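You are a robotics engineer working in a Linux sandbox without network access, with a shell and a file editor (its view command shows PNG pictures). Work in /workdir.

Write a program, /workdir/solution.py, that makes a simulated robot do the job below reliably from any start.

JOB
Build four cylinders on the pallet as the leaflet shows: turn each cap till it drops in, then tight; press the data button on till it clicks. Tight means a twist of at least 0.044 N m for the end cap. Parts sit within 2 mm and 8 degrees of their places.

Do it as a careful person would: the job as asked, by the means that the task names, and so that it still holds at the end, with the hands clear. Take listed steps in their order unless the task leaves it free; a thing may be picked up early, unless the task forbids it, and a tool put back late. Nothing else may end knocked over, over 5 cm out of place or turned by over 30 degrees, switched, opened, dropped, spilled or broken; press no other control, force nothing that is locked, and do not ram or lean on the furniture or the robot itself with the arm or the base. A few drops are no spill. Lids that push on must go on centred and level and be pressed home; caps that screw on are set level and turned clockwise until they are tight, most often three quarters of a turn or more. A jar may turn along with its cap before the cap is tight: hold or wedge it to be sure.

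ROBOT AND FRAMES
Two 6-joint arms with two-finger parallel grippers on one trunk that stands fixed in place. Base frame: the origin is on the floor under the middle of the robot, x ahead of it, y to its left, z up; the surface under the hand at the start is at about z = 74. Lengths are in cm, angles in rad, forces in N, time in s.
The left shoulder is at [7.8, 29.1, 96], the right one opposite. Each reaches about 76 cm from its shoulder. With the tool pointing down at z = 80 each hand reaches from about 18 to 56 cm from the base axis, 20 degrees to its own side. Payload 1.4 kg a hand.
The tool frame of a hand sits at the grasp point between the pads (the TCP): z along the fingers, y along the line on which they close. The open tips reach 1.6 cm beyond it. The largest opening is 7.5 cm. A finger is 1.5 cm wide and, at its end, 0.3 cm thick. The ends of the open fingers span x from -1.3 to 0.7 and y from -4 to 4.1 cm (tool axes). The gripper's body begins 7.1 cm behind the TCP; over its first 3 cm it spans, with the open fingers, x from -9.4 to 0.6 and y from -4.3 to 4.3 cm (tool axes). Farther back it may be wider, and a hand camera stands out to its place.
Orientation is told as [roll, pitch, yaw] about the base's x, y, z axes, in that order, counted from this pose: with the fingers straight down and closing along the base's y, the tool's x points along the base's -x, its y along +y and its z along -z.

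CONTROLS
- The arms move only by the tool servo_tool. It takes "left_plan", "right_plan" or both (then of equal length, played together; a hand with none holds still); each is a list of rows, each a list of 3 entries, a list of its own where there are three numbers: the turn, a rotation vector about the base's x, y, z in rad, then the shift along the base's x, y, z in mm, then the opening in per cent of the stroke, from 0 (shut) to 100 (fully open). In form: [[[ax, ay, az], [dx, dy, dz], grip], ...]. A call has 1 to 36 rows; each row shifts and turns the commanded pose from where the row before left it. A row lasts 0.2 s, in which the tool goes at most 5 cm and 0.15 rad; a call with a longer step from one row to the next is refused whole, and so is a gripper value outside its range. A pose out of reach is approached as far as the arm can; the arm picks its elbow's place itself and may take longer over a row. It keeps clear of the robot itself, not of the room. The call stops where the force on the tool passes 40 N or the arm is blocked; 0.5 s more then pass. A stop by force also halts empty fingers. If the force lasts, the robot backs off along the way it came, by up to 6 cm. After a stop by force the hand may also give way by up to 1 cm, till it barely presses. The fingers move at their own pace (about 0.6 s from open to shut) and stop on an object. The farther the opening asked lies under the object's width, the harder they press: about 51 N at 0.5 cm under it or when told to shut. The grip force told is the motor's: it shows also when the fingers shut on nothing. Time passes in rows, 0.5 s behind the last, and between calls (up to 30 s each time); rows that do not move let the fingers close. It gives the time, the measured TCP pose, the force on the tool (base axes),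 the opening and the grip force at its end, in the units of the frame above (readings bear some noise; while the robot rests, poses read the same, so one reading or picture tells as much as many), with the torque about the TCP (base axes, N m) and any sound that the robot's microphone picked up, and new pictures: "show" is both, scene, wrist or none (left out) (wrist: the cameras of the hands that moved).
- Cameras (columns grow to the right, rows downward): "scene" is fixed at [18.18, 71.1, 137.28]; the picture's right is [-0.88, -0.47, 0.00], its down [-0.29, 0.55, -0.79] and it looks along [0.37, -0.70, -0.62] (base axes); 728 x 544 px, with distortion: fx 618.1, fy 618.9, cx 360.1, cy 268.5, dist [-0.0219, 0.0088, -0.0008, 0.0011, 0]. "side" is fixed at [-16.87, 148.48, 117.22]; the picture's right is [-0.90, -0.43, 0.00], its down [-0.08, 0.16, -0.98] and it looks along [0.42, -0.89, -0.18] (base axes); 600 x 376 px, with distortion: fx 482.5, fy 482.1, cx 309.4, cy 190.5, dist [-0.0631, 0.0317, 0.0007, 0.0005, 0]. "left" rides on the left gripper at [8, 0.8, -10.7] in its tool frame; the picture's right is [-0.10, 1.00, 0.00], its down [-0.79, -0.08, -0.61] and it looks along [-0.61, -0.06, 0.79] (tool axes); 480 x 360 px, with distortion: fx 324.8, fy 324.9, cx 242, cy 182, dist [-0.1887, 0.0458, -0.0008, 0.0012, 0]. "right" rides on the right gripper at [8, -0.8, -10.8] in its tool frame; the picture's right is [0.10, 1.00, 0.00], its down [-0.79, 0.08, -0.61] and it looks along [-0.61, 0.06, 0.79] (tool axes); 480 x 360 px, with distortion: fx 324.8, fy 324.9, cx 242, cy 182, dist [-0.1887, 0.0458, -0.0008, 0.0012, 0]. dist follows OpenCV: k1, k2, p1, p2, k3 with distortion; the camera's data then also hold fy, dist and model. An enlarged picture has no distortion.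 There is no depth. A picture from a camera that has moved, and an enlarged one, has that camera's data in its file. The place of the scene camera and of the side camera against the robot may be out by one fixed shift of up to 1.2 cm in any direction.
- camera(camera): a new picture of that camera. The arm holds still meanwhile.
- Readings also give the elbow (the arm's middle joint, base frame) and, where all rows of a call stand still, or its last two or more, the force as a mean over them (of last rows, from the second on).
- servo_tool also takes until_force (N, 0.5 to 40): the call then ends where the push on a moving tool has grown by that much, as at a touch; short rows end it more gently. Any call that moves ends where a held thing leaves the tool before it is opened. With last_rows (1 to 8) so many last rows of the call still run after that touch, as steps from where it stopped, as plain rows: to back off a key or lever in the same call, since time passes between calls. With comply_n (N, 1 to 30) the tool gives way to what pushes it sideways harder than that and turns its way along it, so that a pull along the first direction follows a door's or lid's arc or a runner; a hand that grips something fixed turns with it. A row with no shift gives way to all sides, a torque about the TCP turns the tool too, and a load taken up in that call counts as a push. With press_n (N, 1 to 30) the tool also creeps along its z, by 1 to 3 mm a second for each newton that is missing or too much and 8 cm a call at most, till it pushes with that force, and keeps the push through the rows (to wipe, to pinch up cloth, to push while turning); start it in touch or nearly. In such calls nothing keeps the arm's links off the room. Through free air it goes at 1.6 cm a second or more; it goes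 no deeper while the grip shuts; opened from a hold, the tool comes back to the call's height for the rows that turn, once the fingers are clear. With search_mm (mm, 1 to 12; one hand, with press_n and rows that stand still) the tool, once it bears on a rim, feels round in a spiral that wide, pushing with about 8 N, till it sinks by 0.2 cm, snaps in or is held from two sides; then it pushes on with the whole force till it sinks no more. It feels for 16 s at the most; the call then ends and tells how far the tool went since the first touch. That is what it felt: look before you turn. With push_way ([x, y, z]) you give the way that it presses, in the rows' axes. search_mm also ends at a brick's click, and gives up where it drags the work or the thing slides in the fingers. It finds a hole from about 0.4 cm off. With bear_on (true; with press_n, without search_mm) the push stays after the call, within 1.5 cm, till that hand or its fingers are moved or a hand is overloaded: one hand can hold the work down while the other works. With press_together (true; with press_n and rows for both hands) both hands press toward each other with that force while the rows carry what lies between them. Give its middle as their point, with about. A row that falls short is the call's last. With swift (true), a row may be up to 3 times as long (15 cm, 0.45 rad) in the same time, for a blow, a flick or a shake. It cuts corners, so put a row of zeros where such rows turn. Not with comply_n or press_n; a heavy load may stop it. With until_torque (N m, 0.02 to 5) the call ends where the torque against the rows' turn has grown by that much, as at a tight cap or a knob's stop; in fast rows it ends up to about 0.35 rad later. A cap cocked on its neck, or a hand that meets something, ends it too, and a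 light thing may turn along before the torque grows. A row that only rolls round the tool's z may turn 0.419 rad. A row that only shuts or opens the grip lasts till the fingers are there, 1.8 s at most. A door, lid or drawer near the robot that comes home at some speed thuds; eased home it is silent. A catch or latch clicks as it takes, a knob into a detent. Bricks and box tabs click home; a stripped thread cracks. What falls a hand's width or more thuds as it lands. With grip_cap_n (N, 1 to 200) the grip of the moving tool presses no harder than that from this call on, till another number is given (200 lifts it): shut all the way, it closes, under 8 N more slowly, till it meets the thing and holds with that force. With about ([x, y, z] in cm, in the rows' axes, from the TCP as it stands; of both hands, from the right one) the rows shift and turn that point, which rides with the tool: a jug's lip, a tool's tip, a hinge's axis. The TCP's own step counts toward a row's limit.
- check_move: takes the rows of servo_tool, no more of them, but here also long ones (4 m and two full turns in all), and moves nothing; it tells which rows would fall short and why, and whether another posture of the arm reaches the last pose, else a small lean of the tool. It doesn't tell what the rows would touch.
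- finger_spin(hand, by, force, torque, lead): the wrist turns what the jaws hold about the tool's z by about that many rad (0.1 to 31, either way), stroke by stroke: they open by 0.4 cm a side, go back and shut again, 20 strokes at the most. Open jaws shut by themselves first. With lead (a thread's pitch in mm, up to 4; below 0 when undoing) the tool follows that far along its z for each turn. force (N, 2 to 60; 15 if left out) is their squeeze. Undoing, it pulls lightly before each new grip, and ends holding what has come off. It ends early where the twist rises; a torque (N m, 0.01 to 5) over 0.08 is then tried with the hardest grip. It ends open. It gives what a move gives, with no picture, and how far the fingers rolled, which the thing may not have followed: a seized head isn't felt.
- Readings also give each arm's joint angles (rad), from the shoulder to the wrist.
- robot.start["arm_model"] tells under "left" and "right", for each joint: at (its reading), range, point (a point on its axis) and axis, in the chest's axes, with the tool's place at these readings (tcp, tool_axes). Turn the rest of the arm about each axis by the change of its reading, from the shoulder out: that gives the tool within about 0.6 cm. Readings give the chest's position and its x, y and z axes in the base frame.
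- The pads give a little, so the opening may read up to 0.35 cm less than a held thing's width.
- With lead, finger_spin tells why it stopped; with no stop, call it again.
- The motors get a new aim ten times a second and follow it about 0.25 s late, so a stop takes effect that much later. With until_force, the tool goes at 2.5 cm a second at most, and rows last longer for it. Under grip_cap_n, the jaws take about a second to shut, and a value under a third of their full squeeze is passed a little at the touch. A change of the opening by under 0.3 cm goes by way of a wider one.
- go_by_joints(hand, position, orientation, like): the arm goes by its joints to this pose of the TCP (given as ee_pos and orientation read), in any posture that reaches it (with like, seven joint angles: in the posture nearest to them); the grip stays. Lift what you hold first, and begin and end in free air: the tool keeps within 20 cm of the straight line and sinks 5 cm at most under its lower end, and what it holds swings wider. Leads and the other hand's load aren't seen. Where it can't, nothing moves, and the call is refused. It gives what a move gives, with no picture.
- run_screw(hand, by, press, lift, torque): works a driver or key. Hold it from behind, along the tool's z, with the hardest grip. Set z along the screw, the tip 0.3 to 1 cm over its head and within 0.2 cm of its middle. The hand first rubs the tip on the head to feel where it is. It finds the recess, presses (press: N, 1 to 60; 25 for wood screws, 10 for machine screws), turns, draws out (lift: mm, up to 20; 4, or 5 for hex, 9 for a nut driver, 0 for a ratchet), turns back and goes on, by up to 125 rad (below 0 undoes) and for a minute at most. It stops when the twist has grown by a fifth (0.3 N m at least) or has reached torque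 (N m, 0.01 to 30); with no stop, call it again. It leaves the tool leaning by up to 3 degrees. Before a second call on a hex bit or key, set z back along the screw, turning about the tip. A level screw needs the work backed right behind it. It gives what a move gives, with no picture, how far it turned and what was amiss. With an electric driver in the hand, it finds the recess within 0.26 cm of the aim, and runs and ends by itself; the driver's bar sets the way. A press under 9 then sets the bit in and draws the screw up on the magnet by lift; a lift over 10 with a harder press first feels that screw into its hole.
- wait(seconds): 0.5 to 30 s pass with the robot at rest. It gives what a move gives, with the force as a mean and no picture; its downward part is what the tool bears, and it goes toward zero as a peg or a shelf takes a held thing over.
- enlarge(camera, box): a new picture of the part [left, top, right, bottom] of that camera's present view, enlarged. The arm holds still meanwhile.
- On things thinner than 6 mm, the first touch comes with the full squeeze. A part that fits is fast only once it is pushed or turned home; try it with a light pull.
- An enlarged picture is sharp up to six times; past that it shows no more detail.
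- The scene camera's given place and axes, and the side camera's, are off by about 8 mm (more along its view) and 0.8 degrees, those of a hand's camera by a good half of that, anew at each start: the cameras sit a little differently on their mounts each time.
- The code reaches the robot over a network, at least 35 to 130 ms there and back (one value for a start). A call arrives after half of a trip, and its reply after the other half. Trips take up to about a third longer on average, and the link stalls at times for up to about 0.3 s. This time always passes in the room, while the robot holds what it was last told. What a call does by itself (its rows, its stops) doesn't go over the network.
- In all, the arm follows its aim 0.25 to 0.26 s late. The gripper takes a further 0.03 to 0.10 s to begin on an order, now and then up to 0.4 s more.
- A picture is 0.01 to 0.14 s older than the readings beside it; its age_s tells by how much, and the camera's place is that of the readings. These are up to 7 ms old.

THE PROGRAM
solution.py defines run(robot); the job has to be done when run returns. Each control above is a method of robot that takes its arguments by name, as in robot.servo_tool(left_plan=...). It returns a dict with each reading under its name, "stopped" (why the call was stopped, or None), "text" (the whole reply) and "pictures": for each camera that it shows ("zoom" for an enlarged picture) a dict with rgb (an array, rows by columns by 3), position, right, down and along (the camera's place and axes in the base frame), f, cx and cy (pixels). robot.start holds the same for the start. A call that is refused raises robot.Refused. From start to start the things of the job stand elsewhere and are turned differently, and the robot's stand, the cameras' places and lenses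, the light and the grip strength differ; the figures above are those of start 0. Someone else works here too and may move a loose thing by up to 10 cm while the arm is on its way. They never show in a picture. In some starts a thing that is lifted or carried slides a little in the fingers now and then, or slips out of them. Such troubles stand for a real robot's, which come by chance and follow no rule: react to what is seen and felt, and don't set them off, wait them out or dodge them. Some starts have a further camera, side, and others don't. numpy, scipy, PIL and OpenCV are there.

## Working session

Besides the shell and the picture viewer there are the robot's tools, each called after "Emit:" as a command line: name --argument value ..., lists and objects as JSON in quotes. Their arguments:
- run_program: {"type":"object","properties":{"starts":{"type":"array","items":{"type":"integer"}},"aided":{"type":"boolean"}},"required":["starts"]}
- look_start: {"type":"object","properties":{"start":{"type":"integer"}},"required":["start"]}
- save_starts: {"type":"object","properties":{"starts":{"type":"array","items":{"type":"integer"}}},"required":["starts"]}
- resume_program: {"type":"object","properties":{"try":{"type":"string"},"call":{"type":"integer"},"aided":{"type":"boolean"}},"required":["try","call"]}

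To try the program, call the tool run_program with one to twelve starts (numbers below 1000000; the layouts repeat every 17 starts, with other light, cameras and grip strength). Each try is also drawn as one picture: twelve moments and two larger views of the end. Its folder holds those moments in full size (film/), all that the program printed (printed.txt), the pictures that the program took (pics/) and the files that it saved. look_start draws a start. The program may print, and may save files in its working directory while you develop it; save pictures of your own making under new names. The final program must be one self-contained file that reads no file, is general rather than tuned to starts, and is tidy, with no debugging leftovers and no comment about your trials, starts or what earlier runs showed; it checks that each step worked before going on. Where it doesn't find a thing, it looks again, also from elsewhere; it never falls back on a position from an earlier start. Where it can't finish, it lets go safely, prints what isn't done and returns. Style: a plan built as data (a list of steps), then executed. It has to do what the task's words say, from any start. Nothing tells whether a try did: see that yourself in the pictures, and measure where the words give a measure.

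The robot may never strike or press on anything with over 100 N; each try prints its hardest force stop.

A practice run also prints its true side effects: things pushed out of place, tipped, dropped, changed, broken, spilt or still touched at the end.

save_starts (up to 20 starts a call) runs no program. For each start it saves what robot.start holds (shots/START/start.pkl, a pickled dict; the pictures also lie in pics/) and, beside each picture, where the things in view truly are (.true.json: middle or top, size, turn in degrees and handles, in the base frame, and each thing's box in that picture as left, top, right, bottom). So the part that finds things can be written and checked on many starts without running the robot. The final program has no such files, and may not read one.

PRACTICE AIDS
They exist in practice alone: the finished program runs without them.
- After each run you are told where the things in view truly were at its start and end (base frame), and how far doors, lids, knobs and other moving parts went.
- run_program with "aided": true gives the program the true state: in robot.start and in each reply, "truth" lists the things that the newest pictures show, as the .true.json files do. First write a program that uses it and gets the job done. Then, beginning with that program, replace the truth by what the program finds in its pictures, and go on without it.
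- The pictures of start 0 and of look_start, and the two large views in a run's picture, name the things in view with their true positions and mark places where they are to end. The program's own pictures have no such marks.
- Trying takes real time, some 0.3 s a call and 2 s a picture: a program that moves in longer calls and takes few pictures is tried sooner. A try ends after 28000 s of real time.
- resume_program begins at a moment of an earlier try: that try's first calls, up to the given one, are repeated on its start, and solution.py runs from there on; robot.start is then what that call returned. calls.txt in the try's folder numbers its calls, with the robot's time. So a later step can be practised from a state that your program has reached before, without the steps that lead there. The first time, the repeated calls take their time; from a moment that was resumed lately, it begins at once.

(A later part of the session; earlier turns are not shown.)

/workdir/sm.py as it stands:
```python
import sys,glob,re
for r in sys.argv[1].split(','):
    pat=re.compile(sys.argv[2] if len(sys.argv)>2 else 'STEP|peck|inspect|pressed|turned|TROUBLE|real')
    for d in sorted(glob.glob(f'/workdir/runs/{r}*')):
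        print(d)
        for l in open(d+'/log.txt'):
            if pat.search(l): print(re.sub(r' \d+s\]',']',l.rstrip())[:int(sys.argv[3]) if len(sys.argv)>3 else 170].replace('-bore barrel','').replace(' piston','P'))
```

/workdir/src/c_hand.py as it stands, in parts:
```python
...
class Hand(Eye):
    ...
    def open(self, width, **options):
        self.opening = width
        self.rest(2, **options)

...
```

```bash
cd /workdir; cat > st.py <<'EOF'
import sys,glob,re
for r in sys.argv[1].split(','):
  for d in sorted(glob.glob(f'/workdir/runs/{r}*')):
    out=[];cur=None
    for l in open(d+'/log.txt'):
        m=re.match(r'\[(\d+) \d+s\] (\S+) (.*)',l)
        if not m: continue
        if m[2]=='STEP':
            w=m[3].split(); cur=[f"{w[0]}:{w[1][:3]}@{m[1]}",0,[]]; out.append(cur)
        elif m[2]=='peck': cur[1]+=1
        elif m[2]=='inspect':
            v=re.search(r'\[(.*?)\] \[(.*?)\] (\S+) (\d+)',m[3]); cur[2].append(f"z{v[1].split(',')[2]}/t{max(abs(float(x)) for x in v[2].split(',')):.0f}/q{v[3]}/n{v[4]}")
        elif m[2]=='TROUBLE': cur[2].append('!!')
    print(d.split('/')[-1],' | '.join(f"{a} p{b} {' '.join(c[-3:] if '!!' not in c else c)}" for a,b,c in out))
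EOF
python3 st.py 031; python3 sm.py 031 'peck spring|STEP 1[1-4]' | cut -c1-70 | paste - - | head -70
```

```text
031_start1 0:fin@0 p0  | 1:dat@48 p2 z0.13/t0/q0.94/n109 | 2:dat@89 p0 z0.12/t0/q0.89/n109 z0.13/t0/q0.96/n109 z0.01/t0/q0.93/n109 | 3:wid@100 p4 z0.12/t0/q0.86/n145 | 4:nar@151 p9 z0.02/t0/q0.84/n141 | 5:nar@207 p1 z0.02/t0/q0.84/n141 | 6:wid@246 p3 z0.12/t0/q0.9/n145 | 7:lar@277 p1 z0.05/t1/q0.89/n36 | 8:sma@300 p1 z0.05/t1/q0.97/n36 | 9:sma@323 p1 z0.07/t1/q1.0/n36 | 10:lar@346 p1 z0.03/t1/q0.97/n36 z0.05/t1/q0.94/n36 z0.04/t1/q0.94/n36 | 11:spr@383 p4 z-0.05/t2/q1.0/n12 !! z-0.03/t2/q1.0/n17 !!
031_start3 0:fin@0 p0  | 1:dat@224 p2 z0.13/t0/q0.94/n109 | 2:dat@251 p0 z0.23/t0/q0.94/n108 z0.16/t0/q0.95/n106 z0.04/t0/q0.98/n108 | 3:wid@262 p2 z0.18/t0/q0.96/n146 | 4:nar@291 p2 z0.1/t0/q0.87/n141 | 5:nar@321 p3 z0.01/t0/q0.85/n141 | 6:wid@352 p9 z0.13/t0/q0.87/n146 | 7:lar@407 p8 z0.06/t1/q0.97/n36 | 8:sma@475 p2 z0.12/t1/q1.0/n36 | 9:sma@502 p2 !! z0.13/t1/q1.0/n36 | 10:lar@541 p3 z0.1/t1/q0.92/n36 | 11:spr@573 p8 z0.21/t1/q0.95/n40 | 12:spr@626 p9 z0.08/t1/q1.0/n31 | 13:spr@680 p20 !! z1.74/t1/q0.28/n160 !!
031_start5 0:fin@0 p0  | 1:dat@118 p2 z0.03/t0/q0.98/n109 | 2:dat@144 p0 z0.04/t0/q0.98/n109 z0.04/t0/q0.98/n109 z0.04/t0/q0.99/n109 | 3:wid@155 p3 z0.13/t0/q0.95/n146 | 4:nar@185 p1 z0.03/t0/q0.91/n141 | 5:nar@209 p2 z0.06/t0/q0.86/n141 | 6:wid@238 p3 z0.15/t1/q0.9/n146 | 7:lar@268 p5 z0.09/t2/q0.97/n36 z0.09/t2/q0.97/n36 z0.02/t1/q0.97/n36 | 8:sma@314 p1 z0.16/t1/q1.0/n38 | 9:sma@338 p8 z0.1/t1/q1.0/n36 z0.15/t2/q0.97/n37 z0.09/t1/q1.0/n36 | 10:lar@400 p3 z0.18/t0/q0.95/n38 z0.14/t0/q0.97/n36 z0.12/t0/q0.97/n36 | 11:spr@440 p2 z-0.01/t1/q0.91/n23 !! z0.27/t1/q1.0/n46 | 12:spr@499 p19 !! z0.21/t0/q0.92/n40 | 13:spr@623 p11 z0.1/t1/q0.87/n31 | 14:spr@683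 p0 !! !!
031_start7 0:fin@0 p0  | 1:dat@73 p1 z0.17/t0/q0.84/n109 | 2:dat@113 p0 z0.16/t0/q0.94/n109 z0.17/t0/q0.9/n109 z0.04/t0/q0.95/n109 | 3:wid@124 p4 z0.1/t0/q0.9/n144 | 4:nar@159 p3 z0.09/t0/q0.9/n141 | 5:nar@190 p2 z0.14/t0/q0.84/n144 | 6:wid@218 p2 z0.11/t0/q0.88/n146 | 7:lar@245 p1 z0.12/t2/q0.92/n36 | 8:sma@268 p7 z0.16/t1/q1.0/n38 | 9:sma@309 p3 z0.13/t1/q1.0/n36 z0.09/t1/q1.0/n36 z0.1/t1/q0.97/n36 | 10:lar@351 p1 z0.14/t1/q0.92/n36 | 11:spr@374 p0 !! !!
/workdir/runs/031_start1	[383] STEP 11 spring at pocket 1
[402] peck spring [0.31,-0.14,0.19] [0.43,-0.59] barrel z78.7 y-162 t0	[405] peck spring [0.05,-0.01,0.23] [-0.27,0.28] barrel z78.7 y-162 t0
[408] peck spring [-0.36,0.21,0.28] [0.33,-0.14] barrel z78.7 y-162 t0	[411] peck spring [-0.3,0.1,-0.45] [0.24,0.33] barrel z78.7 y-162 t0
/workdir/runs/031_start3	[573] STEP 11 spring at pocket 1
[594] peck spring [0.32,0.32,0.15] [-0.24,-0.18] barrel z78.7 y145 t0	[597] peck spring [-0.19,-0.21,0.23] [0.42,-0.3] barrel z78.7 y145 t0
[600] peck spring [0.05,-0.18,0.2] [-0.22,-0.21] barrel z78.7 y145 t0	[603] peck spring [-0.14,-0.17,0.21] [0.15,0.28] barrel z78.7 y145 t0
[606] peck spring [0.01,0.01,0.25] [-0.53,-0.55] barrel z78.7 y145 t0	[609] peck spring [-0.42,-0.34,0.26] [0.4,0.53] barrel z78.7 y145 t0
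[612] peck spring [-0.22,-0.17,0.24] [-0.0,-0.04] barrel z78.7 y145 t0	[621] peck spring [0.07,0.13,-0.44] [0.37,0.47] barrel z78.7 y145 t0
[626] STEP 12 spring at pocket 3	[645] peck spring [0.3,0.31,0.2] [-0.5,-0.1] barrel z78.7 y-112 t0
[648] peck spring [-0.1,-0.09,0.24] [0.24,-0.15] barrel z78.7 y-112 t0	[651] peck spring [-0.18,-0.17,0.2] [0.02,-0.04] barrel z78.7 y-112 t0
[654] peck spring [-0.19,-0.15,0.2] [0.19,-0.03] barrel z78.7 y-112 t0	[657] peck spring [-0.16,-0.1,0.2] [-0.25,-0.1] barrel z78.7 y-112 t0
[660] peck spring [-0.25,-0.1,0.21] [0.22,0.19] barrel z78.7 y-112 t0	[663] peck spring [-0.14,-0.04,0.22] [-0.22,-0.32] barrel z78.7 y-112 
[672] peck spring [0.14,0.02,0.08] [-1.06,-0.36] barrel z78.7 y-113 t0	[675] peck spring [-0.11,-0.1,-0.44] [1.01,0.34] barrel z78.7 y-113 t0
[680] STEP 13 spring at pocket 4	[702] peck spring [0.14,-0.33,0.2] [-0.87,1.03] barrel z78.7 y147 t0
[705] peck spring [-0.22,0.12,0.24] [0.04,-0.43] barrel z78.7 y147 t0	[708] peck spring [-0.22,0.16,0.25] [-0.21,-0.09] barrel z78.7 y147 t0
[711] peck spring [-0.17,0.07,0.19] [0.22,0.07] barrel z78.8 y147 t0	[714] peck spring [0.1,0.1,0.15] [0.05,0.44] barrel z78.7 y148 t0
[717] peck spring [-0.12,0.24,0.26] [0.3,-0.75] barrel z78.7 y148 t0	[720] peck spring [-0.08,0.2,0.23] [-1.27,0.72] barrel z78.7 y148 t0
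[729] peck spring [-0.01,-0.1,0.12] [-0.54,0.45] barrel z78.7 y148 t0	[732] peck spring [-0.07,0.01,0.02] [-0.03,0.17] barrel z78.7 y147 t0
[735] peck spring [-0.02,0.02,0.16] [-0.44,0.32] barrel z78.7 y147 t0	[738] peck spring [-0.07,0.04,0.03] [-0.17,0.16] barrel z78.7 y147 t0
[741] peck spring [-0.01,0.05,0.05] [0.25,-0.13] barrel z78.7 y147 t0	[744] peck spring [-0.07,0.08,0.02] [-0.12,-0.1] barrel z78.7 y148 t0
[747] peck spring [0.01,-0.01,0.17] [-0.59,0.14] barrel z78.7 y147 t0	[778] peck spring [0.32,-0.38,0.21] [-0.26,0.71] barrel z78.7 y147 t0
[781] peck spring [-0.11,0.1,0.27] [-0.79,0.17] barrel z78.7 y147 t0	[784] peck spring [-0.23,0.18,0.24] [-0.19,-0.8] barrel z78.7 y147 t0
[787] peck spring [-0.18,0.09,0.09] [0.6,-0.2] barrel z78.7 y147 t0	[790] peck spring [-0.13,0.12,0.1] [0.64,-0.45] barrel z78.7 y147 t0
[793] peck spring [-0.01,0.08,-0.44] [0.06,-0.03] barrel z78.7 y147 t0	/workdir/runs/031_start5
[440] STEP 11 spring at pocket 1	[474] peck spring [0.24,0.13,0.17] [1.37,1.12] barrel z78.7 y-172 t0
[477] peck spring [-0.26,-0.31,-0.38] [0.7,-0.4] barrel z78.7 y-172 t0	[499] STEP 12 spring at pocket 3
[520] peck spring [0.25,-0.04,0.18] [-0.32,-0.06] barrel z78.7 y-177 t	[523] peck spring [-0.01,-0.07,0.23] [-0.15,0.43] barrel z78.7 y-177 t
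[526] peck spring [-0.16,-0.12,0.25] [0.31,0.39] barrel z78.7 y-177 t0	[529] peck spring [-0.33,-0.22,0.19] [-0.42,0.15] barrel z78.7 y-177 t
[532] peck spring [-0.2,-0.14,0.22] [0.26,0.04] barrel z78.7 y-177 t0	[535] peck spring [-0.22,-0.15,0.22] [-0.12,-0.09] barrel z78.7 y-178 
[538] peck spring [-0.12,-0.06,0.24] [0.31,-0.13] barrel z78.7 y-177 t	[547] peck spring [0.12,0.2,0.19] [0.09,0.25] barrel z78.7 y-177 t0
[550] peck spring [0.19,0.11,0.09] [-0.78,-0.07] barrel z78.7 y-177 t0	[553] peck spring [-0.2,-0.28,0.22] [0.13,0.04] barrel z78.7 y-177 t0
[556] peck spring [-0.14,-0.23,0.2] [0.34,-0.31] barrel z78.7 y-177 t0	[559] peck spring [-0.23,-0.18,0.22] [0.28,-0.11] barrel z78.7 y-177 t
[562] peck spring [-0.2,0.14,0.2] [-0.39,-0.21] barrel z78.7 y-177 t0	[565] peck spring [-0.34,-0.01,0.21] [-0.07,0.38] barrel z78.7 y-177 t
[606] peck spring [0.11,0.01,0.11] [-1.07,0.56] barrel z78.7 y-177 t0	[609] peck spring [0.02,-0.05,0.11] [-0.64,-0.25] barrel z78.7 y-177 t
[612] peck spring [-0.06,-0.15,0.08] [-0.34,0.39] barrel z78.7 y-177 t	[615] peck spring [-0.12,0.04,0.07] [0.17,-0.36] barrel z78.7 y-177 t0
[618] peck spring [-0.08,-0.01,-0.56] [0.38,0.71] barrel z78.7 y-177 t	[623] STEP 13 spring at pocket 4
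[642] peck spring [0.16,0.07,0.23] [4.35,4.09] barrel z78.7 y169 t0	[645] peck spring [0.18,0.14,0.11] [-0.62,-0.55] barrel z78.7 y169 t0
[648] peck spring [-0.3,-0.36,0.19] [-0.52,-0.87] barrel z78.7 y171 t0	[651] peck spring [-0.21,-0.15,0.21] [0.25,0.03] barrel z78.7 y171 t0
[654] peck spring [-0.15,-0.1,0.23] [-0.15,-0.34] barrel z78.7 y171 t0	[657] peck spring [-0.13,-0.09,0.22] [-0.23,-0.51] barrel z78.7 y171 t
[660] peck spring [0.16,0.19,0.2] [-0.8,-0.87] barrel z78.7 y171 t0	[669] peck spring [0.11,0.13,0.13] [3.38,3.34] barrel z78.7 y170 t0
[672] peck spring [-0.12,-0.08,0.04] [0.08,0.4] barrel z78.7 y170 t0	[675] peck spring [-0.07,-0.09,0.01] [0.3,0.48] barrel z78.7 y170 t0
[678] peck spring [-0.06,-0.16,-0.3] [1.89,1.27] barrel z78.7 y170 t0	[683] STEP 14 spring at pocket 2
/workdir/runs/031_start7	[374] STEP 11 spring at pocket 1
```

```bash
cd /workdir && wc -l src/*.py && cat src/a_base.py src/b_vision.py
```

```text
  326 src/a_base.py
  426 src/b_vision.py
  304 src/c_hand.py
  124 src/d_route.py
  400 src/e_job.py
 1580 total
"""Builds four cylinders on the workpiece pallet, in the order of the leaflet.

Every part and the pallet are found by fitting their outlines to enlarged pictures. The arms'
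readings are only good for coarse moves, so each grasp and each fit is steered by the hand's own
camera, which sees the fingers, the held part and its place in one picture.

Lengths are in cm, angles in rad, in the robot's base frame.
"""
import copy
import functools
import itertools
from dataclasses import dataclass

import cv2
import numpy as np
from scipy.ndimage import gaussian_filter1d
from scipy.optimize import linear_sum_assignment
from scipy.spatial import ConvexHull
from scipy.spatial.transform import Rotation

PI = np.pi
UP = np.array([0.0, 0.0, 1.0])
DOWNWARD = np.diag([-1.0, 1.0, -1.0])      # the tool's axes with the fingers straight down
TABLE = 74.0
CRUISE = 86.5                              # the height at which the hands travel
WORK_AREA = ((16.5, 80.0), (-50.0, 50.0))
STATION = 30.0                             # from the middle of the work place to either yellow tape
BEAM = ((-20.0, -42.0, 0.0), (16.0, 42.0, 85.5))       # the corners of the robot's own frame

# The pallet, in its own frame, whose origin is the foot of the pin.
PLATE = 78.15
PLATE_HALF = (5.655, 8.385)
PLATE_CORNER = 1.02
PLATE_THICKNESS = 1.45
POCKETS = ((3.357, 5.622), (-3.357, -5.622), (3.357, -5.622), (-3.357, 5.622))
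POCKET_RADIUS = 2.09
POCKET_DEPTH = 0.7
PIN = len(POCKETS)                         # the pin counts as the fifth place

# The hand, in the tool frame.
STROKE = 7.5
TIP_Z, TIP_NEAR, TIP_FAR = 1.6, 0.55, -0.65
JOINTS = [0, 1, 3, 4, 5, 6]                # which of the joint readings belong to real joints
STIFFNESS = np.array([8e3, 8e3, 8e3, 1e3, 1e3, 1e3])   # of the joints, N cm per rad

# What the colour does across an edge, going outward: a gradient in RGB, or ANY.
ANY = np.zeros(3)
LIGHTER = np.full(3, 0.5)
DARKER = -LIGHTER


class Trouble(Exception):
    """A step did not go as it should."""


# ------------------------------------------------------------------------------------ geometry

def unit(v):
    return v / np.maximum(np.linalg.norm(v, axis=-1, keepdims=True), 1e-9)


def norm(v):
    return float(np.linalg.norm(v))


def wrap(angle):
    return (angle + PI) % (2 * PI) - PI


def rot(vector):
    return cv2.Rodrigues(np.asarray(vector, float))[0]


def rotvec(matrix):
    return Rotation.from_matrix(matrix).as_rotvec()


def heading(angle):
    return np.array([np.cos(angle), np.sin(angle), 0.0])


def bearing(v):
    return float(np.arctan2(v[1], v[0]))


def turn_onto(a, b):
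    """The shortest rotation that takes the direction a to the direction b."""
    axis = np.cross(a, b)
    return rot(unit(axis) * np.arctan2(norm(axis), a @ b))


def tool_axes(yaw, lean):
    """Fingers that close level and point down, leaning away from the robot toward the yaw."""
    return rot(UP * yaw) @ rot([0.0, -lean, 0.0]) @ DOWNWARD


def yaw_and_lean(axes):
    yaw = bearing(np.cross(axes[:, 1], UP))
    return yaw, float(np.arctan2(axes[:, 2] @ heading(yaw), -axes[2, 2]))


class Pose:
    """A rigid transform; `@` chains poses or maps points."""

    def __init__(self, p=(0.0, 0.0, 0.0), R=None):
        self.p = np.array(p, float)
        self.R = np.eye(3) if R is None else np.array(R, float)

    def __matmul__(self, other):
        if isinstance(other, Pose):
            return Pose(self.p + self.R @ other.p, self.R @ other.R)
        return np.asarray(other, float) @ self.R.T + self.p

    def inv(self):
        return Pose(-self.p @ self.R, self.R.T)

    def shifted(self, by):
        return Pose(self.p + by, self.R)

    def turned(self, rotation, about):
        return Pose(about + rotation @ (self.p - about), rotation @ self.R)

    @property
    def axis(self):
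        return self.R[:, 2]

    @property
    def tilt(self):
        return float(np.arccos(np.clip(self.R[2, 2], -1.0, 1.0)))


def circle(radius, z, count=12):
    angles = np.arange(count) * 2 * PI / count
    return np.stack([radius * np.cos(angles), radius * np.sin(angles), np.full(count, z)], 1)


def solid(points, margin=0.0):
    """The convex hull of the points, as rows [n, d] with n.x + d <= 0 inside."""
    planes = np.unique(ConvexHull(points).equations.round(5), axis=0)
    return planes - [0.0, 0.0, 0.0, margin]


def drum(pose, radius, low, high):
    """A cylinder about the pose's axis, as a solid."""
    normals = np.vstack([circle(1.0, 0.0, 16), UP, -UP]) @ pose.R.T
    reach = np.r_[np.full(16, radius), high, -low]
    return np.column_stack([normals, -normals @ pose.p - reach])


def hidden(points, eye, solids):
    """Which of the points lie behind or inside one of the solids, seen from the eye."""
    result = np.zeros(len(points), bool)
    for planes in solids:
        outside = points @ planes[:, :3].T + planes[:, 3]
        slope = (eye - points) @ planes[:, :3].T
        crossing = -outside / np.where(np.abs(slope) < 1e-9, 1e-9, slope)
        enters = np.where(slope < 0, crossing, 0.0).max(1).clip(0.0)
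        leaves = np.where(slope >= 0, crossing, 1.0).min(1).clip(None, 1.0)
        result |= enters < leaves
    return result


# ------------------------------------------------------------------------------------ outlines
# An outline is an array of samples [point, tangent, outward, cue] in the thing's own frame.

def arc(radius, z, cue, middle=0.0, half=PI, centre=(0.0, 0.0)):
    count = max(8, int(half / PI * (20 + 16 * radius)))
    angles = middle + half * ((2 * np.arange(count) + 1) / count - 1)
    outward = np.stack([np.cos(angles), np.sin(angles), np.zeros(count)], 1)
    return np.hstack([np.r_[centre, z] + radius * outward, np.cross(UP, outward), outward,
                      np.tile(cue, (count, 1))])


def segment(a, b, outward, cue, count=10):
    a, b = np.array(a, float), np.array(b, float)
    points = a + (np.arange(count)[:, None] + 0.5) / count * (b - a)
    return np.hstack([points, np.tile(np.r_[unit(b - a), outward, cue], (count, 1))])


def round_outline(edges, eye, centre=(0.0, 0.0, 0.0)):
    """The outline of a turned part; its near and far arcs and its flanks face the eye."""
    centre = np.array(centre, float)
    toward = bearing(eye - centre)
    pieces = []
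    for where, radius, z, cue in edges:
        spread = np.arccos(min(radius / max(norm((eye - centre)[:2]), 1e-3), 0.95))
        if where == "flanks":
            for outward in (heading(toward + spread), heading(toward - spread)):
                pieces.append(segment(radius * outward + UP * z[0], radius * outward + UP * z[1],
                                      outward, cue, int(4 + 4 * (z[1] - z[0]))))
        else:
            middle, half = {"ring": (0.0, PI), "near": (toward, 0.92 * spread),
                            "far": (toward + PI, 0.97 * (PI - spread))}[where]
            pieces.append(arc(radius, z, cue, middle, half))
    outline = np.vstack(pieces)
    outline[:, :3] += centre
    return outline


def coil_outline(count=160):
    """The spring's wire: three and a half rising turns, and a level half turn at either end."""
    turns = np.linspace(0.0, 4.5, count)
    outward = np.stack([np.cos(2 * PI * turns), np.sin(2 * PI * turns), np.zeros(count)], 1)
    points = 0.705 * outward + np.outer(np.interp(turns, [0.5, 4.0], [0.04, 1.56]), UP)
    return np.hstack([points, unit(np.gradient(points, axis=0)), outward, np.zeros((count, 3))])


def pallet_outline(filled, eye):
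    """The plate, by its lower edge on the near sides, and each pocket or what stands in it."""
    (hx, hy), corner = PLATE_HALF, PLATE_CORNER
    half = np.array([[hx, corner - hy, 0], [hx, hy - corner, 0], [hx - corner, hy, 0], [corner - hx, hy, 0]])
    corners = np.vstack([half, -half])
    pieces = []
    for a, b in zip(corners, np.roll(corners, -1, 0)):
        outward = unit(np.cross(b - a, UP))
        down, cue = (UP * PLATE_THICKNESS, DARKER) if (eye - a) @ outward > 0 else (0.0, ANY)
        pieces.append(segment(a - down, b - down, outward, cue, int(2 + 2 * norm(b - a))))
    for centre, parts in zip(POCKETS, filled):
        if not parts:
            pieces.append(arc(POCKET_RADIUS, 0.0, LIGHTER, centre=centre))
            continue
        edges = [("near", 2.055, POCKET_DEPTH, ANY), ("flanks", 2.0, (0.9, 2.3), ANY)]
        edges += ([("ring", 2.0, POCKET_DEPTH + CAP.seat + CAP.height, DARKER)] if parts[-1] is CAP
                  else [("far", 2.0, 2.5, ANY), ("ring", 1.258, 2.32, DARKER)])
        pieces.append(round_outline(edges, eye, np.r_[centre, -POCKET_DEPTH]))
    return np.vstack(pieces + [round_outline(kind.edges[:3], eye) for kind in filled[PIN]])


def pallet_solids(pose, filled):
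    """What stands on the pallet and hides its edges."""
    solids = [drum(pose @ Pose(np.r_[centre, 0.0]), 1.88, 0.0, 2.2 if parts[-1] is CAP else 1.7)
              for centre, parts in zip(POCKETS, filled) if parts]
    return solids + [drum(pose, 1.0, 0.1, 1.15)] * bool(filled[PIN])


def finger_corners(side, width):
    """One finger, as the corners of a convex body in the tool frame."""
    corners = np.array([[TIP_NEAR, 0, TIP_Z], [TIP_FAR, 0, TIP_Z], [TIP_NEAR, 0.29, TIP_Z],
                        [TIP_FAR, 0.25, TIP_Z], [0.6, 0.76, -1.1], [-3.1, 0.3, -1.1],
                        [0.6, 0, -1.1], [-3.1, 0, -1.1]])
    root = np.array([[0.7, 0, -6.4], [0.7, 2.9, -6.4], [-8.0, 0, -6.4], [-8.0, 1.5, -6.4]])
    return [(body + [0, width / 2, 0]) * [1, side, 1]
            for body in (corners, np.vstack([corners[4:], root]))]


def finger_outline(width):
    pieces = []
    for s in (1, -1):
        y = s * width / 2
        tip, knee, root = (np.array(corner) for corner in (
            [TIP_NEAR, y + s * 0.29, TIP_Z], [0.6, y + s * 0.76, -1.1], [0.65, y + s * 1.76, -3.5]))
        pieces += [segment(tip + 0.1 * (knee - tip), knee + 0.1 * (tip - knee), [0, s, 0], LIGHTER, 16),
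                   segment(knee + 0.1 * (root - knee), root, [0, s, 0], LIGHTER, 16),
                   segment([TIP_NEAR, y + s * 0.05, TIP_Z], [TIP_NEAR, y + s * 0.22, TIP_Z], UP, LIGHTER, 5)]
    return np.vstack(pieces)


# --------------------------------------------------------------------------------------- parts

SIZES = {}


@dataclass(eq=False)
class Kind:
    """A kind of part. Its own frame lies in the middle of its underside."""
    name: str
    count: int
    radius: float
    height: float
    width: float               # between the fingers
    bite: float                # how far the fingertips reach below its top
    squeeze: float             # N
    span: float                # the opening at which the fingertips bear on its top
    mouth: float               # its height over the plate when it meets the rim of its place,
    let_go: float              # when the fingers may open,
    seat: float                # and when it is home
    hue: tuple = None          # degrees
    pallor: float = 0.4        # the least saturation of its colour
    edges: tuple = ()          # (where, radius, z, cue); none for the coil
    bodies: tuple = ()         # (radius, low, high) of what hides its own edges
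    foot: float = 0.0          # the height from which it has its full radius

    def outline(self, eye):
        outline = round_outline(self.edges, eye) if self.edges else coil_outline()
        outline[:, :3] *= SIZES.get(self.name, 1.0)
        return outline

    def solids(self, pose):
        return [drum(pose, *body) for body in self.bodies]

    def ball(self, place, margin):
        """A ball about the part as it stands at the place."""
        return place + UP * self.height / 2, np.hypot(self.radius, self.height / 2) + margin

    def hull(self, pose, margin=0.0):
        return drum(pose, self.radius + margin, self.foot - margin, self.height + margin)


def barrel(name, hue, pallor, bore):
    return Kind(name, count=2, radius=2.0, height=2.5, width=4.0, bite=1.2, squeeze=30.0, span=3.3,
                mouth=0.0, let_go=-POCKET_DEPTH, seat=-POCKET_DEPTH, hue=hue, pallor=pallor, edges=(
                    ("flanks", 2.0, (0.2, 2.3), ANY), ("near", 2.0, 0.06, ANY), ("far", 1.995, 2.5, ANY),
                    ("near", 2.005, 2.48, ANY), ("ring", 1.258, 2.32, DARKER), ("ring", bore, 2.295, LIGHTER)))


def piston(name, hue, radius):
    return Kind(name, count=2, radius=radius, height=2.2, width=0.82, bite=0.7, squeeze=15.0, span=0.1,
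                mouth=1.62, let_go=0.7, seat=-0.43, hue=hue, bodies=((0.36, 0.5, 2.1),), edges=(
                    ("flanks", 0.407, (0.7, 2.0), ANY), ("near", radius, 0.01, ANY),
                    ("far", radius, 0.43, ANY), ("ring", 0.149, 2.2, ANY), ("far", 0.36, 2.18, ANY)))


WIDE_BARREL = barrel("wide-bore barrel", (13, 31), 0.5, 1.028)
NARROW_BARREL = barrel("narrow-bore barrel", (112, 162), 0.33, 0.83)
LARGE_PISTON = piston("large piston", (-14, 11), 1.0)
SMALL_PISTON = piston("small piston", (30, 50), 0.793)
SPRING = Kind("spring", count=4, radius=0.75, height=1.6, width=1.5, bite=0.65, squeeze=8.0, span=1.1,
              mouth=1.62, let_go=1.05, seat=0.0, hue=(29, 50), pallor=0.17)
BUTTON = Kind("data button", count=1, radius=1.11, height=1.34, width=2.2, bite=0.65, squeeze=40.0, span=0.6,
              mouth=0.62, let_go=0.0, seat=0.0, hue=(46, 66), edges=(
                  ("flanks", 1.108, (0.2, 1.1), ANY), ("near", 1.108, 0.02, ANY), ("far", 1.108, 1.23, ANY),
                  ("ring", 0.604, 1.34, DARKER), ("ring", 0.701, 1.34, LIGHTER)))
CAP = Kind("end cap", count=4, radius=2.0, height=0.8, width=4.0, bite=0.25, squeeze=30.0, span=2.4,
           mouth=1.82, let_go=1.4, seat=1.4, foot=0.52, edges=(
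               ("ring", 2.003, 0.8, DARKER), ("near", 2.0, 0.5, ANY), ("ring", 0.464, 0.8, LIGHTER)))
KINDS = (BUTTON, WIDE_BARREL, NARROW_BARREL, LARGE_PISTON, SMALL_PISTON, SPRING, CAP)


# -------------------------------------------------------------------------------------- seeing

class Shot:
    """An enlarged picture, which has no distortion, and the pose of the camera that took it."""

    def __init__(self, picture, camera):
        self.rgb = np.asarray(picture["rgb"], np.float32)
        self.camera = camera
        self.f = float(picture["f"])
        self.centre = np.array([picture["cx"], picture["cy"]], float)
        self.size = np.array(self.rgb.shape[1::-1])
        self.tones = None

    def project(self, points):
        seen = (np.asarray(points, float) - self.camera.p) @ self.camera.R
        return seen[..., :2] / np.maximum(seen[..., 2:], 1e-3) * self.f + self.centre

    def on_plane(self, pixel, z):
        """The point at height z that shows at the pixel; far away if the ray does not sink."""
        ray = self.camera.R @ np.r_[(np.asarray(pixel) - self.centre) / self.f, 1.0]
        return self.camera.p + ray * (z - self.camera.p[2]) / min(ray[2], -1e-3)
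< truncated lines 357-468 >
            return Match(start)
        slopes, miss, span = np.vstack(rows), np.concatenate(misses), np.concatenate(reaches)
        found, miss = np.isfinite(miss), np.nan_to_num(miss)
        if share is None:
            return Match(pose, float((found & (np.abs(miss) < 0.45 * span)).mean()), len(miss))
        off = np.r_[(pose.p - prior.p) @ pose.R, rotvec(prior.R.T @ pose.R)]
        step = np.zeros(6)
        for tight in (1.0, 0.5, 0.33, 0.25):
            noise = np.maximum(tight * span, 0.7)
            trust = found / (1 + ((miss - slopes @ step) / noise) ** 2) ** 2 / noise ** 2
            trust *= min(1.0, 120 / len(miss))
            step = np.linalg.solve(slopes.T @ (slopes * trust[:, None]) + np.diag(weight),
                                   slopes.T @ (trust * miss) - weight * off)
        pose = pose @ Pose(step[:3], rot(step[3:]))


def best_shift(shot, image, outline, pose, solids, radius, plane):
    """Slides the outline in the plane of two axes; returns its best score and the pose that has it."""
    points, _, normals, cues = visible_part(shot, outline, pose, solids)
    if len(points) < 8:
        return 0.0, pose
    scale = shot.scale(pose.p)
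    pace = max(1.0, 0.035 * scale, radius * scale / 22)
    steps = np.arange(-np.ceil(radius * scale / pace), np.ceil(radius * scale / pace) + 1) * pace / scale
    shifts = np.stack(np.meshgrid(steps, steps), -1).reshape(-1, 2) @ plane.T
    places = shot.project(points[:, None] + shifts[None])
    if image.ndim == 2:
        strength = sample(image, places)
    else:
        soft = cv2.GaussianBlur(image, (0, 0), 0.6 * pace)
        aside = pace * normals[:, None]
        strength = edge_strength(sample(soft, places + aside) - sample(soft, places - aside), cues)
    score = (strength / (np.abs(strength) + 14.0)).mean(0)
    score -= 0.03 * (shifts ** 2).sum(1) / steps[-1] ** 2
    return float(score.max()), pose.shifted(shifts[score.argmax()])


def fit_part(shot, kind, guess, spread, radius, solids=()):
    """Fits a part that lies within `radius` of the guess, as the shot sees it."""
    image = shot.rgb if kind.edges else shot.wire(guess.p)
    spins = [0.0] if kind.edges or radius < 0.25 else np.arange(12) * PI / 6
    outline = kind.outline(guess.inv() @ shot.camera.p)
    starts = [best_shift(shot, image, outline, guess @ Pose(R=rot(UP * spin)),
                         kind.solids(guess) + list(solids), radius, shot.camera.R[:, :2]) for spin in spins]
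    view = shot, image, kind.outline, lambda pose: kind.solids(pose) + list(solids)
    matches = [fit([view], start, Pose(guess.p, start.R), spread, 0.14 if kind.edges else 0.1)
               for _, start in sorted(starts, key=lambda s: -s[0])[:3]]
    return max(matches, key=lambda match: match.quality)


def fit_pallet(shots, filled, guess, spread, reach, solids=()):
    views = [(shot, shot.rgb, lambda eye: pallet_outline(filled, eye),
              lambda pose: pallet_solids(pose, filled) + list(solids)) for shot in shots]
    return fit(views, guess, guess, spread, reach)


def settle_pallet(shot, filled, guess, solids):
    """Fits the pallet from a rough guess."""
    for reach in (0.6, 0.45, 0.3):
        match = fit_pallet([shot], filled, guess, [1, 1, 1.5, 0.06, 0.06, 0.06], reach, solids)
        guess = match.pose
    return match


def pallet_near(shot, filled, guess, solids):
    """The best match of the pallet within 3 cm and 7 degrees of the guess, however much is hidden."""
    outline = pallet_outline(filled, guess.inv() @ shot.camera.p)
    poses = [guess @ Pose(R=rot(UP * yaw)) for yaw in np.linspace(-0.12, 0.12, 9)]
    starts = [best_shift(shot, shot.rgb, outline, pose, pallet_solids(pose, filled) + solids, 3.0, pose.R[:, :2])
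              for pose in poses]
    best = Match(guess)
    for _, start in sorted(starts, key=lambda start: -start[0])[:4]:
        if not best.good(0.8):
            best = max(best, settle_pallet(shot, filled, start, solids), key=lambda match: match.quality)
    return best


def ring_scores(shot, xs, ys, z, radius, cue):
    """For each point of a level plane, how much of a circle about it is an edge (0 to 1).

    The cue is 1 where the outside is the lighter, -1 where it is the darker, 0 for any change.
    """
    pace = xs[1] - xs[0]
    flat, shown = shot.from_above(xs, ys, z)
    flat = cv2.GaussianBlur(flat, (0, 0), 0.9)
    slope = cv2.Sobel(flat, -1, 0, 1) + 1j * cv2.Sobel(flat, -1, 1, 0)
    slope = slope.mean(2) if cue else (slope ** 2).mean(2)
    slope *= shown / (np.abs(slope) + (14.0 if cue else 400.0))
    offsets = np.arange(-int(radius / pace) - 3, int(radius / pace) + 4) * pace
    around = offsets[:, None] + 1j * offsets[None, :]
    band = np.exp(-((np.abs(around) - radius) / pace) ** 2)
    kernel = band / band.sum() * np.exp(1j * np.angle(around) * (1 if cue else 2)) * (cue or 1)
    return sum(cv2.filter2D(part(slope).astype(np.float32), -1, part(kernel).astype(np.float32),
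                            borderType=cv2.BORDER_CONSTANT) for part in (np.real, np.imag))


def peaks(scores, apart, least, most):
    """The places of the highest local maxima."""
    top = (scores >= cv2.dilate(scores, np.ones((apart, apart)))) & (scores > least)
    places = np.argwhere(top)
    chosen = []
    for place in places[np.argsort(-scores[top])]:
        if all(np.abs(place - other).max() > apart // 2 for other in chosen):
            chosen.append(place)
        if len(chosen) == most:
            break
    return chosen


def pallet_candidates(shot, filled, area, most=2):
    """Scores and poses within the area at which the pockets, or what is in them, match the picture."""
    pace, rim = 0.15, 60
    xs, ys = (np.arange(low - rim * pace, high + rim * pace, pace) for low, high in area)
    looks = [(PLATE, POCKET_RADIUS, 1) if not parts
             else (PLATE - POCKET_DEPTH + 2.8, 2.0, -1) if parts[-1] is CAP
             else (PLATE - POCKET_DEPTH + 2.5, 1.95, 0) for parts in filled[:PIN]]
    rings = {}
    for look in set(looks):
        scores = ring_scores(shot, xs, ys, *look)
        rings[look] = cv2.dilate(scores, np.ones((5, 5))) + 0.2 * cv2.blur(scores, (3, 3))
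    best = np.full((len(xs) - 2 * rim, len(ys) - 2 * rim), -9.0, np.float32)
    yaws = np.zeros_like(best)
    for yaw in np.arange(0.0, 2 * PI, 0.04):
        total = 0.0
        for look, centre in zip(looks, POCKETS):
            i, j = (rim + (rot(UP * yaw) @ np.r_[centre, 0.0])[:2] / pace).round().astype(int)
            total = total + rings[look][i:i + best.shape[0], j:j + best.shape[1]]
        yaws[total > best] = yaw
        best = np.maximum(best, total)
    return [(best[i, j], Pose([xs[i + rim], ys[j + rim], PLATE], rot(UP * yaws[i, j])))
            for i, j in peaks(best, 13, 0.7, most)]


def station_middle(shot, pallet):
    """The y midway between the two yellow tapes; the pallet's, if they do not show."""
    xs, ys = pallet.p[0] + np.arange(-15.0, 15.0, 0.5), pallet.p[1] + np.arange(-45.0, 45.0, 0.25)
    pixels = shot.project(np.stack(np.broadcast_arrays(xs[:, None], ys[None, :], TABLE), -1))
    hue, saturation, _ = (sample(tone, pixels) for tone in shot.colours())
    yellow = ((np.abs(hue - 56) < 12) & (saturation > 0.35) & shot.shows(pixels)).mean(0)
    yellow, apart = gaussian_filter1d(yellow, 2.0), int(2 * STATION / 0.25)
    both = yellow[:-apart] + yellow[apart:]
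    return float(ys[both.argmax()] + STATION if both.max() > 0.25 else pallet.p[1])


def around(point, reach):
    return [(value - reach, value + reach) for value in point[:2]]


def cap_candidates(shot, area):
    pace = 0.1
    xs, ys = (np.arange(low - 2.5, high + 2.5, pace) for low, high in area)
    z = TABLE + CAP.height
    rims = cv2.dilate(ring_scores(shot, xs, ys, z, 1.97, -1), np.ones((3, 3)))
    holes = cv2.dilate(ring_scores(shot, xs, ys, z, 0.45, 1), np.ones((5, 5)))
    return [np.array([xs[i], ys[j], TABLE]) for i, j in peaks(np.minimum(rims, holes), 25, 0.33, 8)]


def candidates(shot, kind, area=WORK_AREA):
    """Places on the table within the area where the picture suggests a part of this kind."""
    if kind is CAP:
        return cap_candidates(shot, area)
    hue, saturation, value = shot.colours()
    mask = ((hue > kind.hue[0]) & (hue < kind.hue[1]) & (saturation > kind.pallor)
            & (value * saturation > 14)).astype(np.uint8)
    middle = TABLE + 0.45 * kind.height
    scale = shot.scale(shot.on_plane(shot.size * [0.5, 0.3], middle))
    gap = int((0.6 if kind is SPRING else 0.25) * scale) * 2 + 1
    mask = cv2.morphologyEx(mask, cv2.MORPH_CLOSE, cv2.getStructuringElement(cv2.MORPH_ELLIPSE, (gap, gap)))
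    if kind in (BUTTON, SPRING):       # their colour is near that of the tape on the table
        depth = cv2.distanceTransform(mask, cv2.DIST_L2, 5)
        spots = [(place[::-1], depth[tuple(place)] ** 2 * PI)
                 for place in peaks(depth, int(kind.radius * scale) * 2 + 1, 0.3 * kind.radius * scale, 30)]
    else:
        _, _, stats, centres = cv2.connectedComponentsWithStats(mask)
        spots = zip(centres[1:], stats[1:, cv2.CC_STAT_AREA])
    places = []
    for pixel, size in spots:
        point = shot.on_plane(pixel, middle)
        share = size / (PI * (kind.radius * shot.scale(point)) ** 2)
        if ((0.5 if kind is BUTTON else 0.3) < share < 2.8
                and all(low < value < high for value, (low, high) in zip(point, area))):
            places.append(np.r_[point[:2], TABLE])
    return places


def has_its_colour(shot, kind, pose):
    """Whether the part's top, where it is fitted, has the colour of its kind."""
    if kind is SPRING:
        points = coil_outline()[:, :3]
    else:
        radius, z = {CAP: (1.2, 0.8), BUTTON: (0.85, 1.33), WIDE_BARREL: (1.87, 2.5),
                     NARROW_BARREL: (1.87, 2.5)}.get(kind, (0.7 * kind.radius, 0.42))
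        points = circle(radius, z, 24)
    pixels = shot.project(pose @ points)[None]
    hue, saturation, value = (sample(tone, pixels)[0] for tone in shot.colours())
    if kind is CAP:
        around = sample(shot.colours()[2], shot.project(pose @ circle(2.9, 0.0, 24))[None])
        return bool(np.median(saturation) < 0.2 and np.median(value) > np.percentile(around, 40))
    return bool(((hue > kind.hue[0] - 3) & (hue < kind.hue[1] + 3)
                 & (saturation > 0.8 * kind.pallor)).mean() > 0.45)


def told_pose(picture):
    """The pose of a picture's camera, as the robot tells it."""
    u, _, v = np.linalg.svd(np.array([picture[axis] for axis in ("right", "down", "along")]).T)
    return Pose(picture["position"], u @ v)


class Eye:
    """A camera that takes enlarged pictures. Its pose is put right by level things that it sees."""

    def __init__(self, robot, name):
        picture = robot.start["pictures"][name]
        self.robot, self.name = robot, name
        self.camera = told_pose(picture)
        self.f = float(picture["f"])
        self.centre = np.array([picture["cx"], picture["cy"]], float)
        self.bulge = np.array(picture.get("dist", np.zeros(2)))[:2]
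        self.size = np.array(np.shape(picture["rgb"])[1::-1], float)

    def enlarge(self, middle, width):
        half = self.size / 2 * np.clip(width / self.size[0], 1 / 6, 1.0)
        middle = np.clip(middle, half, self.size - half)
        box = [int(round(value)) for value in np.r_[middle - half, middle + half]]
        picture = self.robot.enlarge(camera=self.name, box=box)["pictures"]["zoom"]
        return Shot(picture, self.viewpoint(picture))

    def viewpoint(self, picture):
        return self.camera

    def pixel(self, point):
        seen = self.camera.inv() @ point
        flat = seen[:2] / max(seen[2], 1.0)
        square = min(flat @ flat, 1.5)
        return self.centre + self.f * flat * (1 + self.bulge[0] * square + self.bulge[1] * square ** 2)

    def look(self, *balls):
        """The whole view, or the part of it that holds these (middle, radius) balls."""
        if not balls:
            return self.enlarge(self.size / 2, self.size[0])
        corners = np.array([self.pixel(middle) + side * radius * self.f / norm(middle - self.camera.p)
                            for middle, radius in balls for side in (1, -1)])
        return self.enlarge((corners.min(0) + corners.max(0)) / 2,
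                            (np.ptp(corners, axis=0) / self.size).max() * self.size[0])

    def solids(self):
        """What of the robot itself hides the view."""
        return []

    def level(self, seen, z):
        """Takes note that a thing seen at this pose stands upright at z; returns its true pose."""
        turn = turn_onto(seen.axis, UP)
        change = Pose().turned(turn, seen.p).shifted(UP * (z - seen.p[2]))
        self.camera = change @ self.camera
        return change @ seen

    def grounded(self, point):
        """Where the line of sight through the point meets the table."""
        ray = point - self.camera.p
        return self.camera.p + ray * (TABLE - self.camera.p[2]) / ray[2]

    def find_pallet(self, shot, filled, area, facing):
        """The best match of the pallet within the area, turned by halves so as to face that way."""
        best, askew = Match(Pose()), copy.copy(shot)
        for tilts in ([UP * 0.0], circle(0.07, 0.0, 6)):   # the camera may be tilted against its reading
            guesses = []
            for tilt in tilts:
                change = Pose().turned(rot(tilt), shot.camera.p)
                askew.camera = change @ shot.camera
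                guesses += [(score, change.inv() @ pose) for score, pose in pallet_candidates(askew, filled, area)]
            for _, guess in sorted(guesses, key=lambda guess: -guess[0])[:4]:
                if guess.R[:, 0] @ facing < 0:
                    guess = guess @ Pose(R=rot(UP * PI))
                close = self.look((guess.p, 10.0)) if shot.scale(guess.p) < 12 else shot
                match = settle_pallet(close, filled, guess, self.solids())
                if match.samples > 80 and match.quality > best.quality:
                    best = match
                if best.good(0.7):
                    return best
        return best

    def examine(self, shot, kind, place, slack):
        """The match of a part that stands about at this place on the table, or None."""
        if shot.scale(place) < 24 / kind.radius or not shot.shows(shot.project(place), 2.5 * shot.scale(place)):
            shot = self.look(kind.ball(place, 0.7))
        match = fit_part(shot, kind, Pose(place), [slack, slack, slack, 0.04, 0.04, 1.0], 0.6, self.solids())
        if match.good(0.35) and not match.good(0.8):
            again = fit_part(shot, kind, match.pose, [slack, slack, slack, 0.04, 0.04, 1.0], 0.3, self.solids())
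            match = max(match, again, key=lambda m: m.quality)
        upright = match.pose.tilt < 0.15 and abs(match.pose.p[2] - TABLE) < 2 * slack
        return match if match.good(0.68) and upright and has_its_colour(shot, kind, match.pose) else None
```

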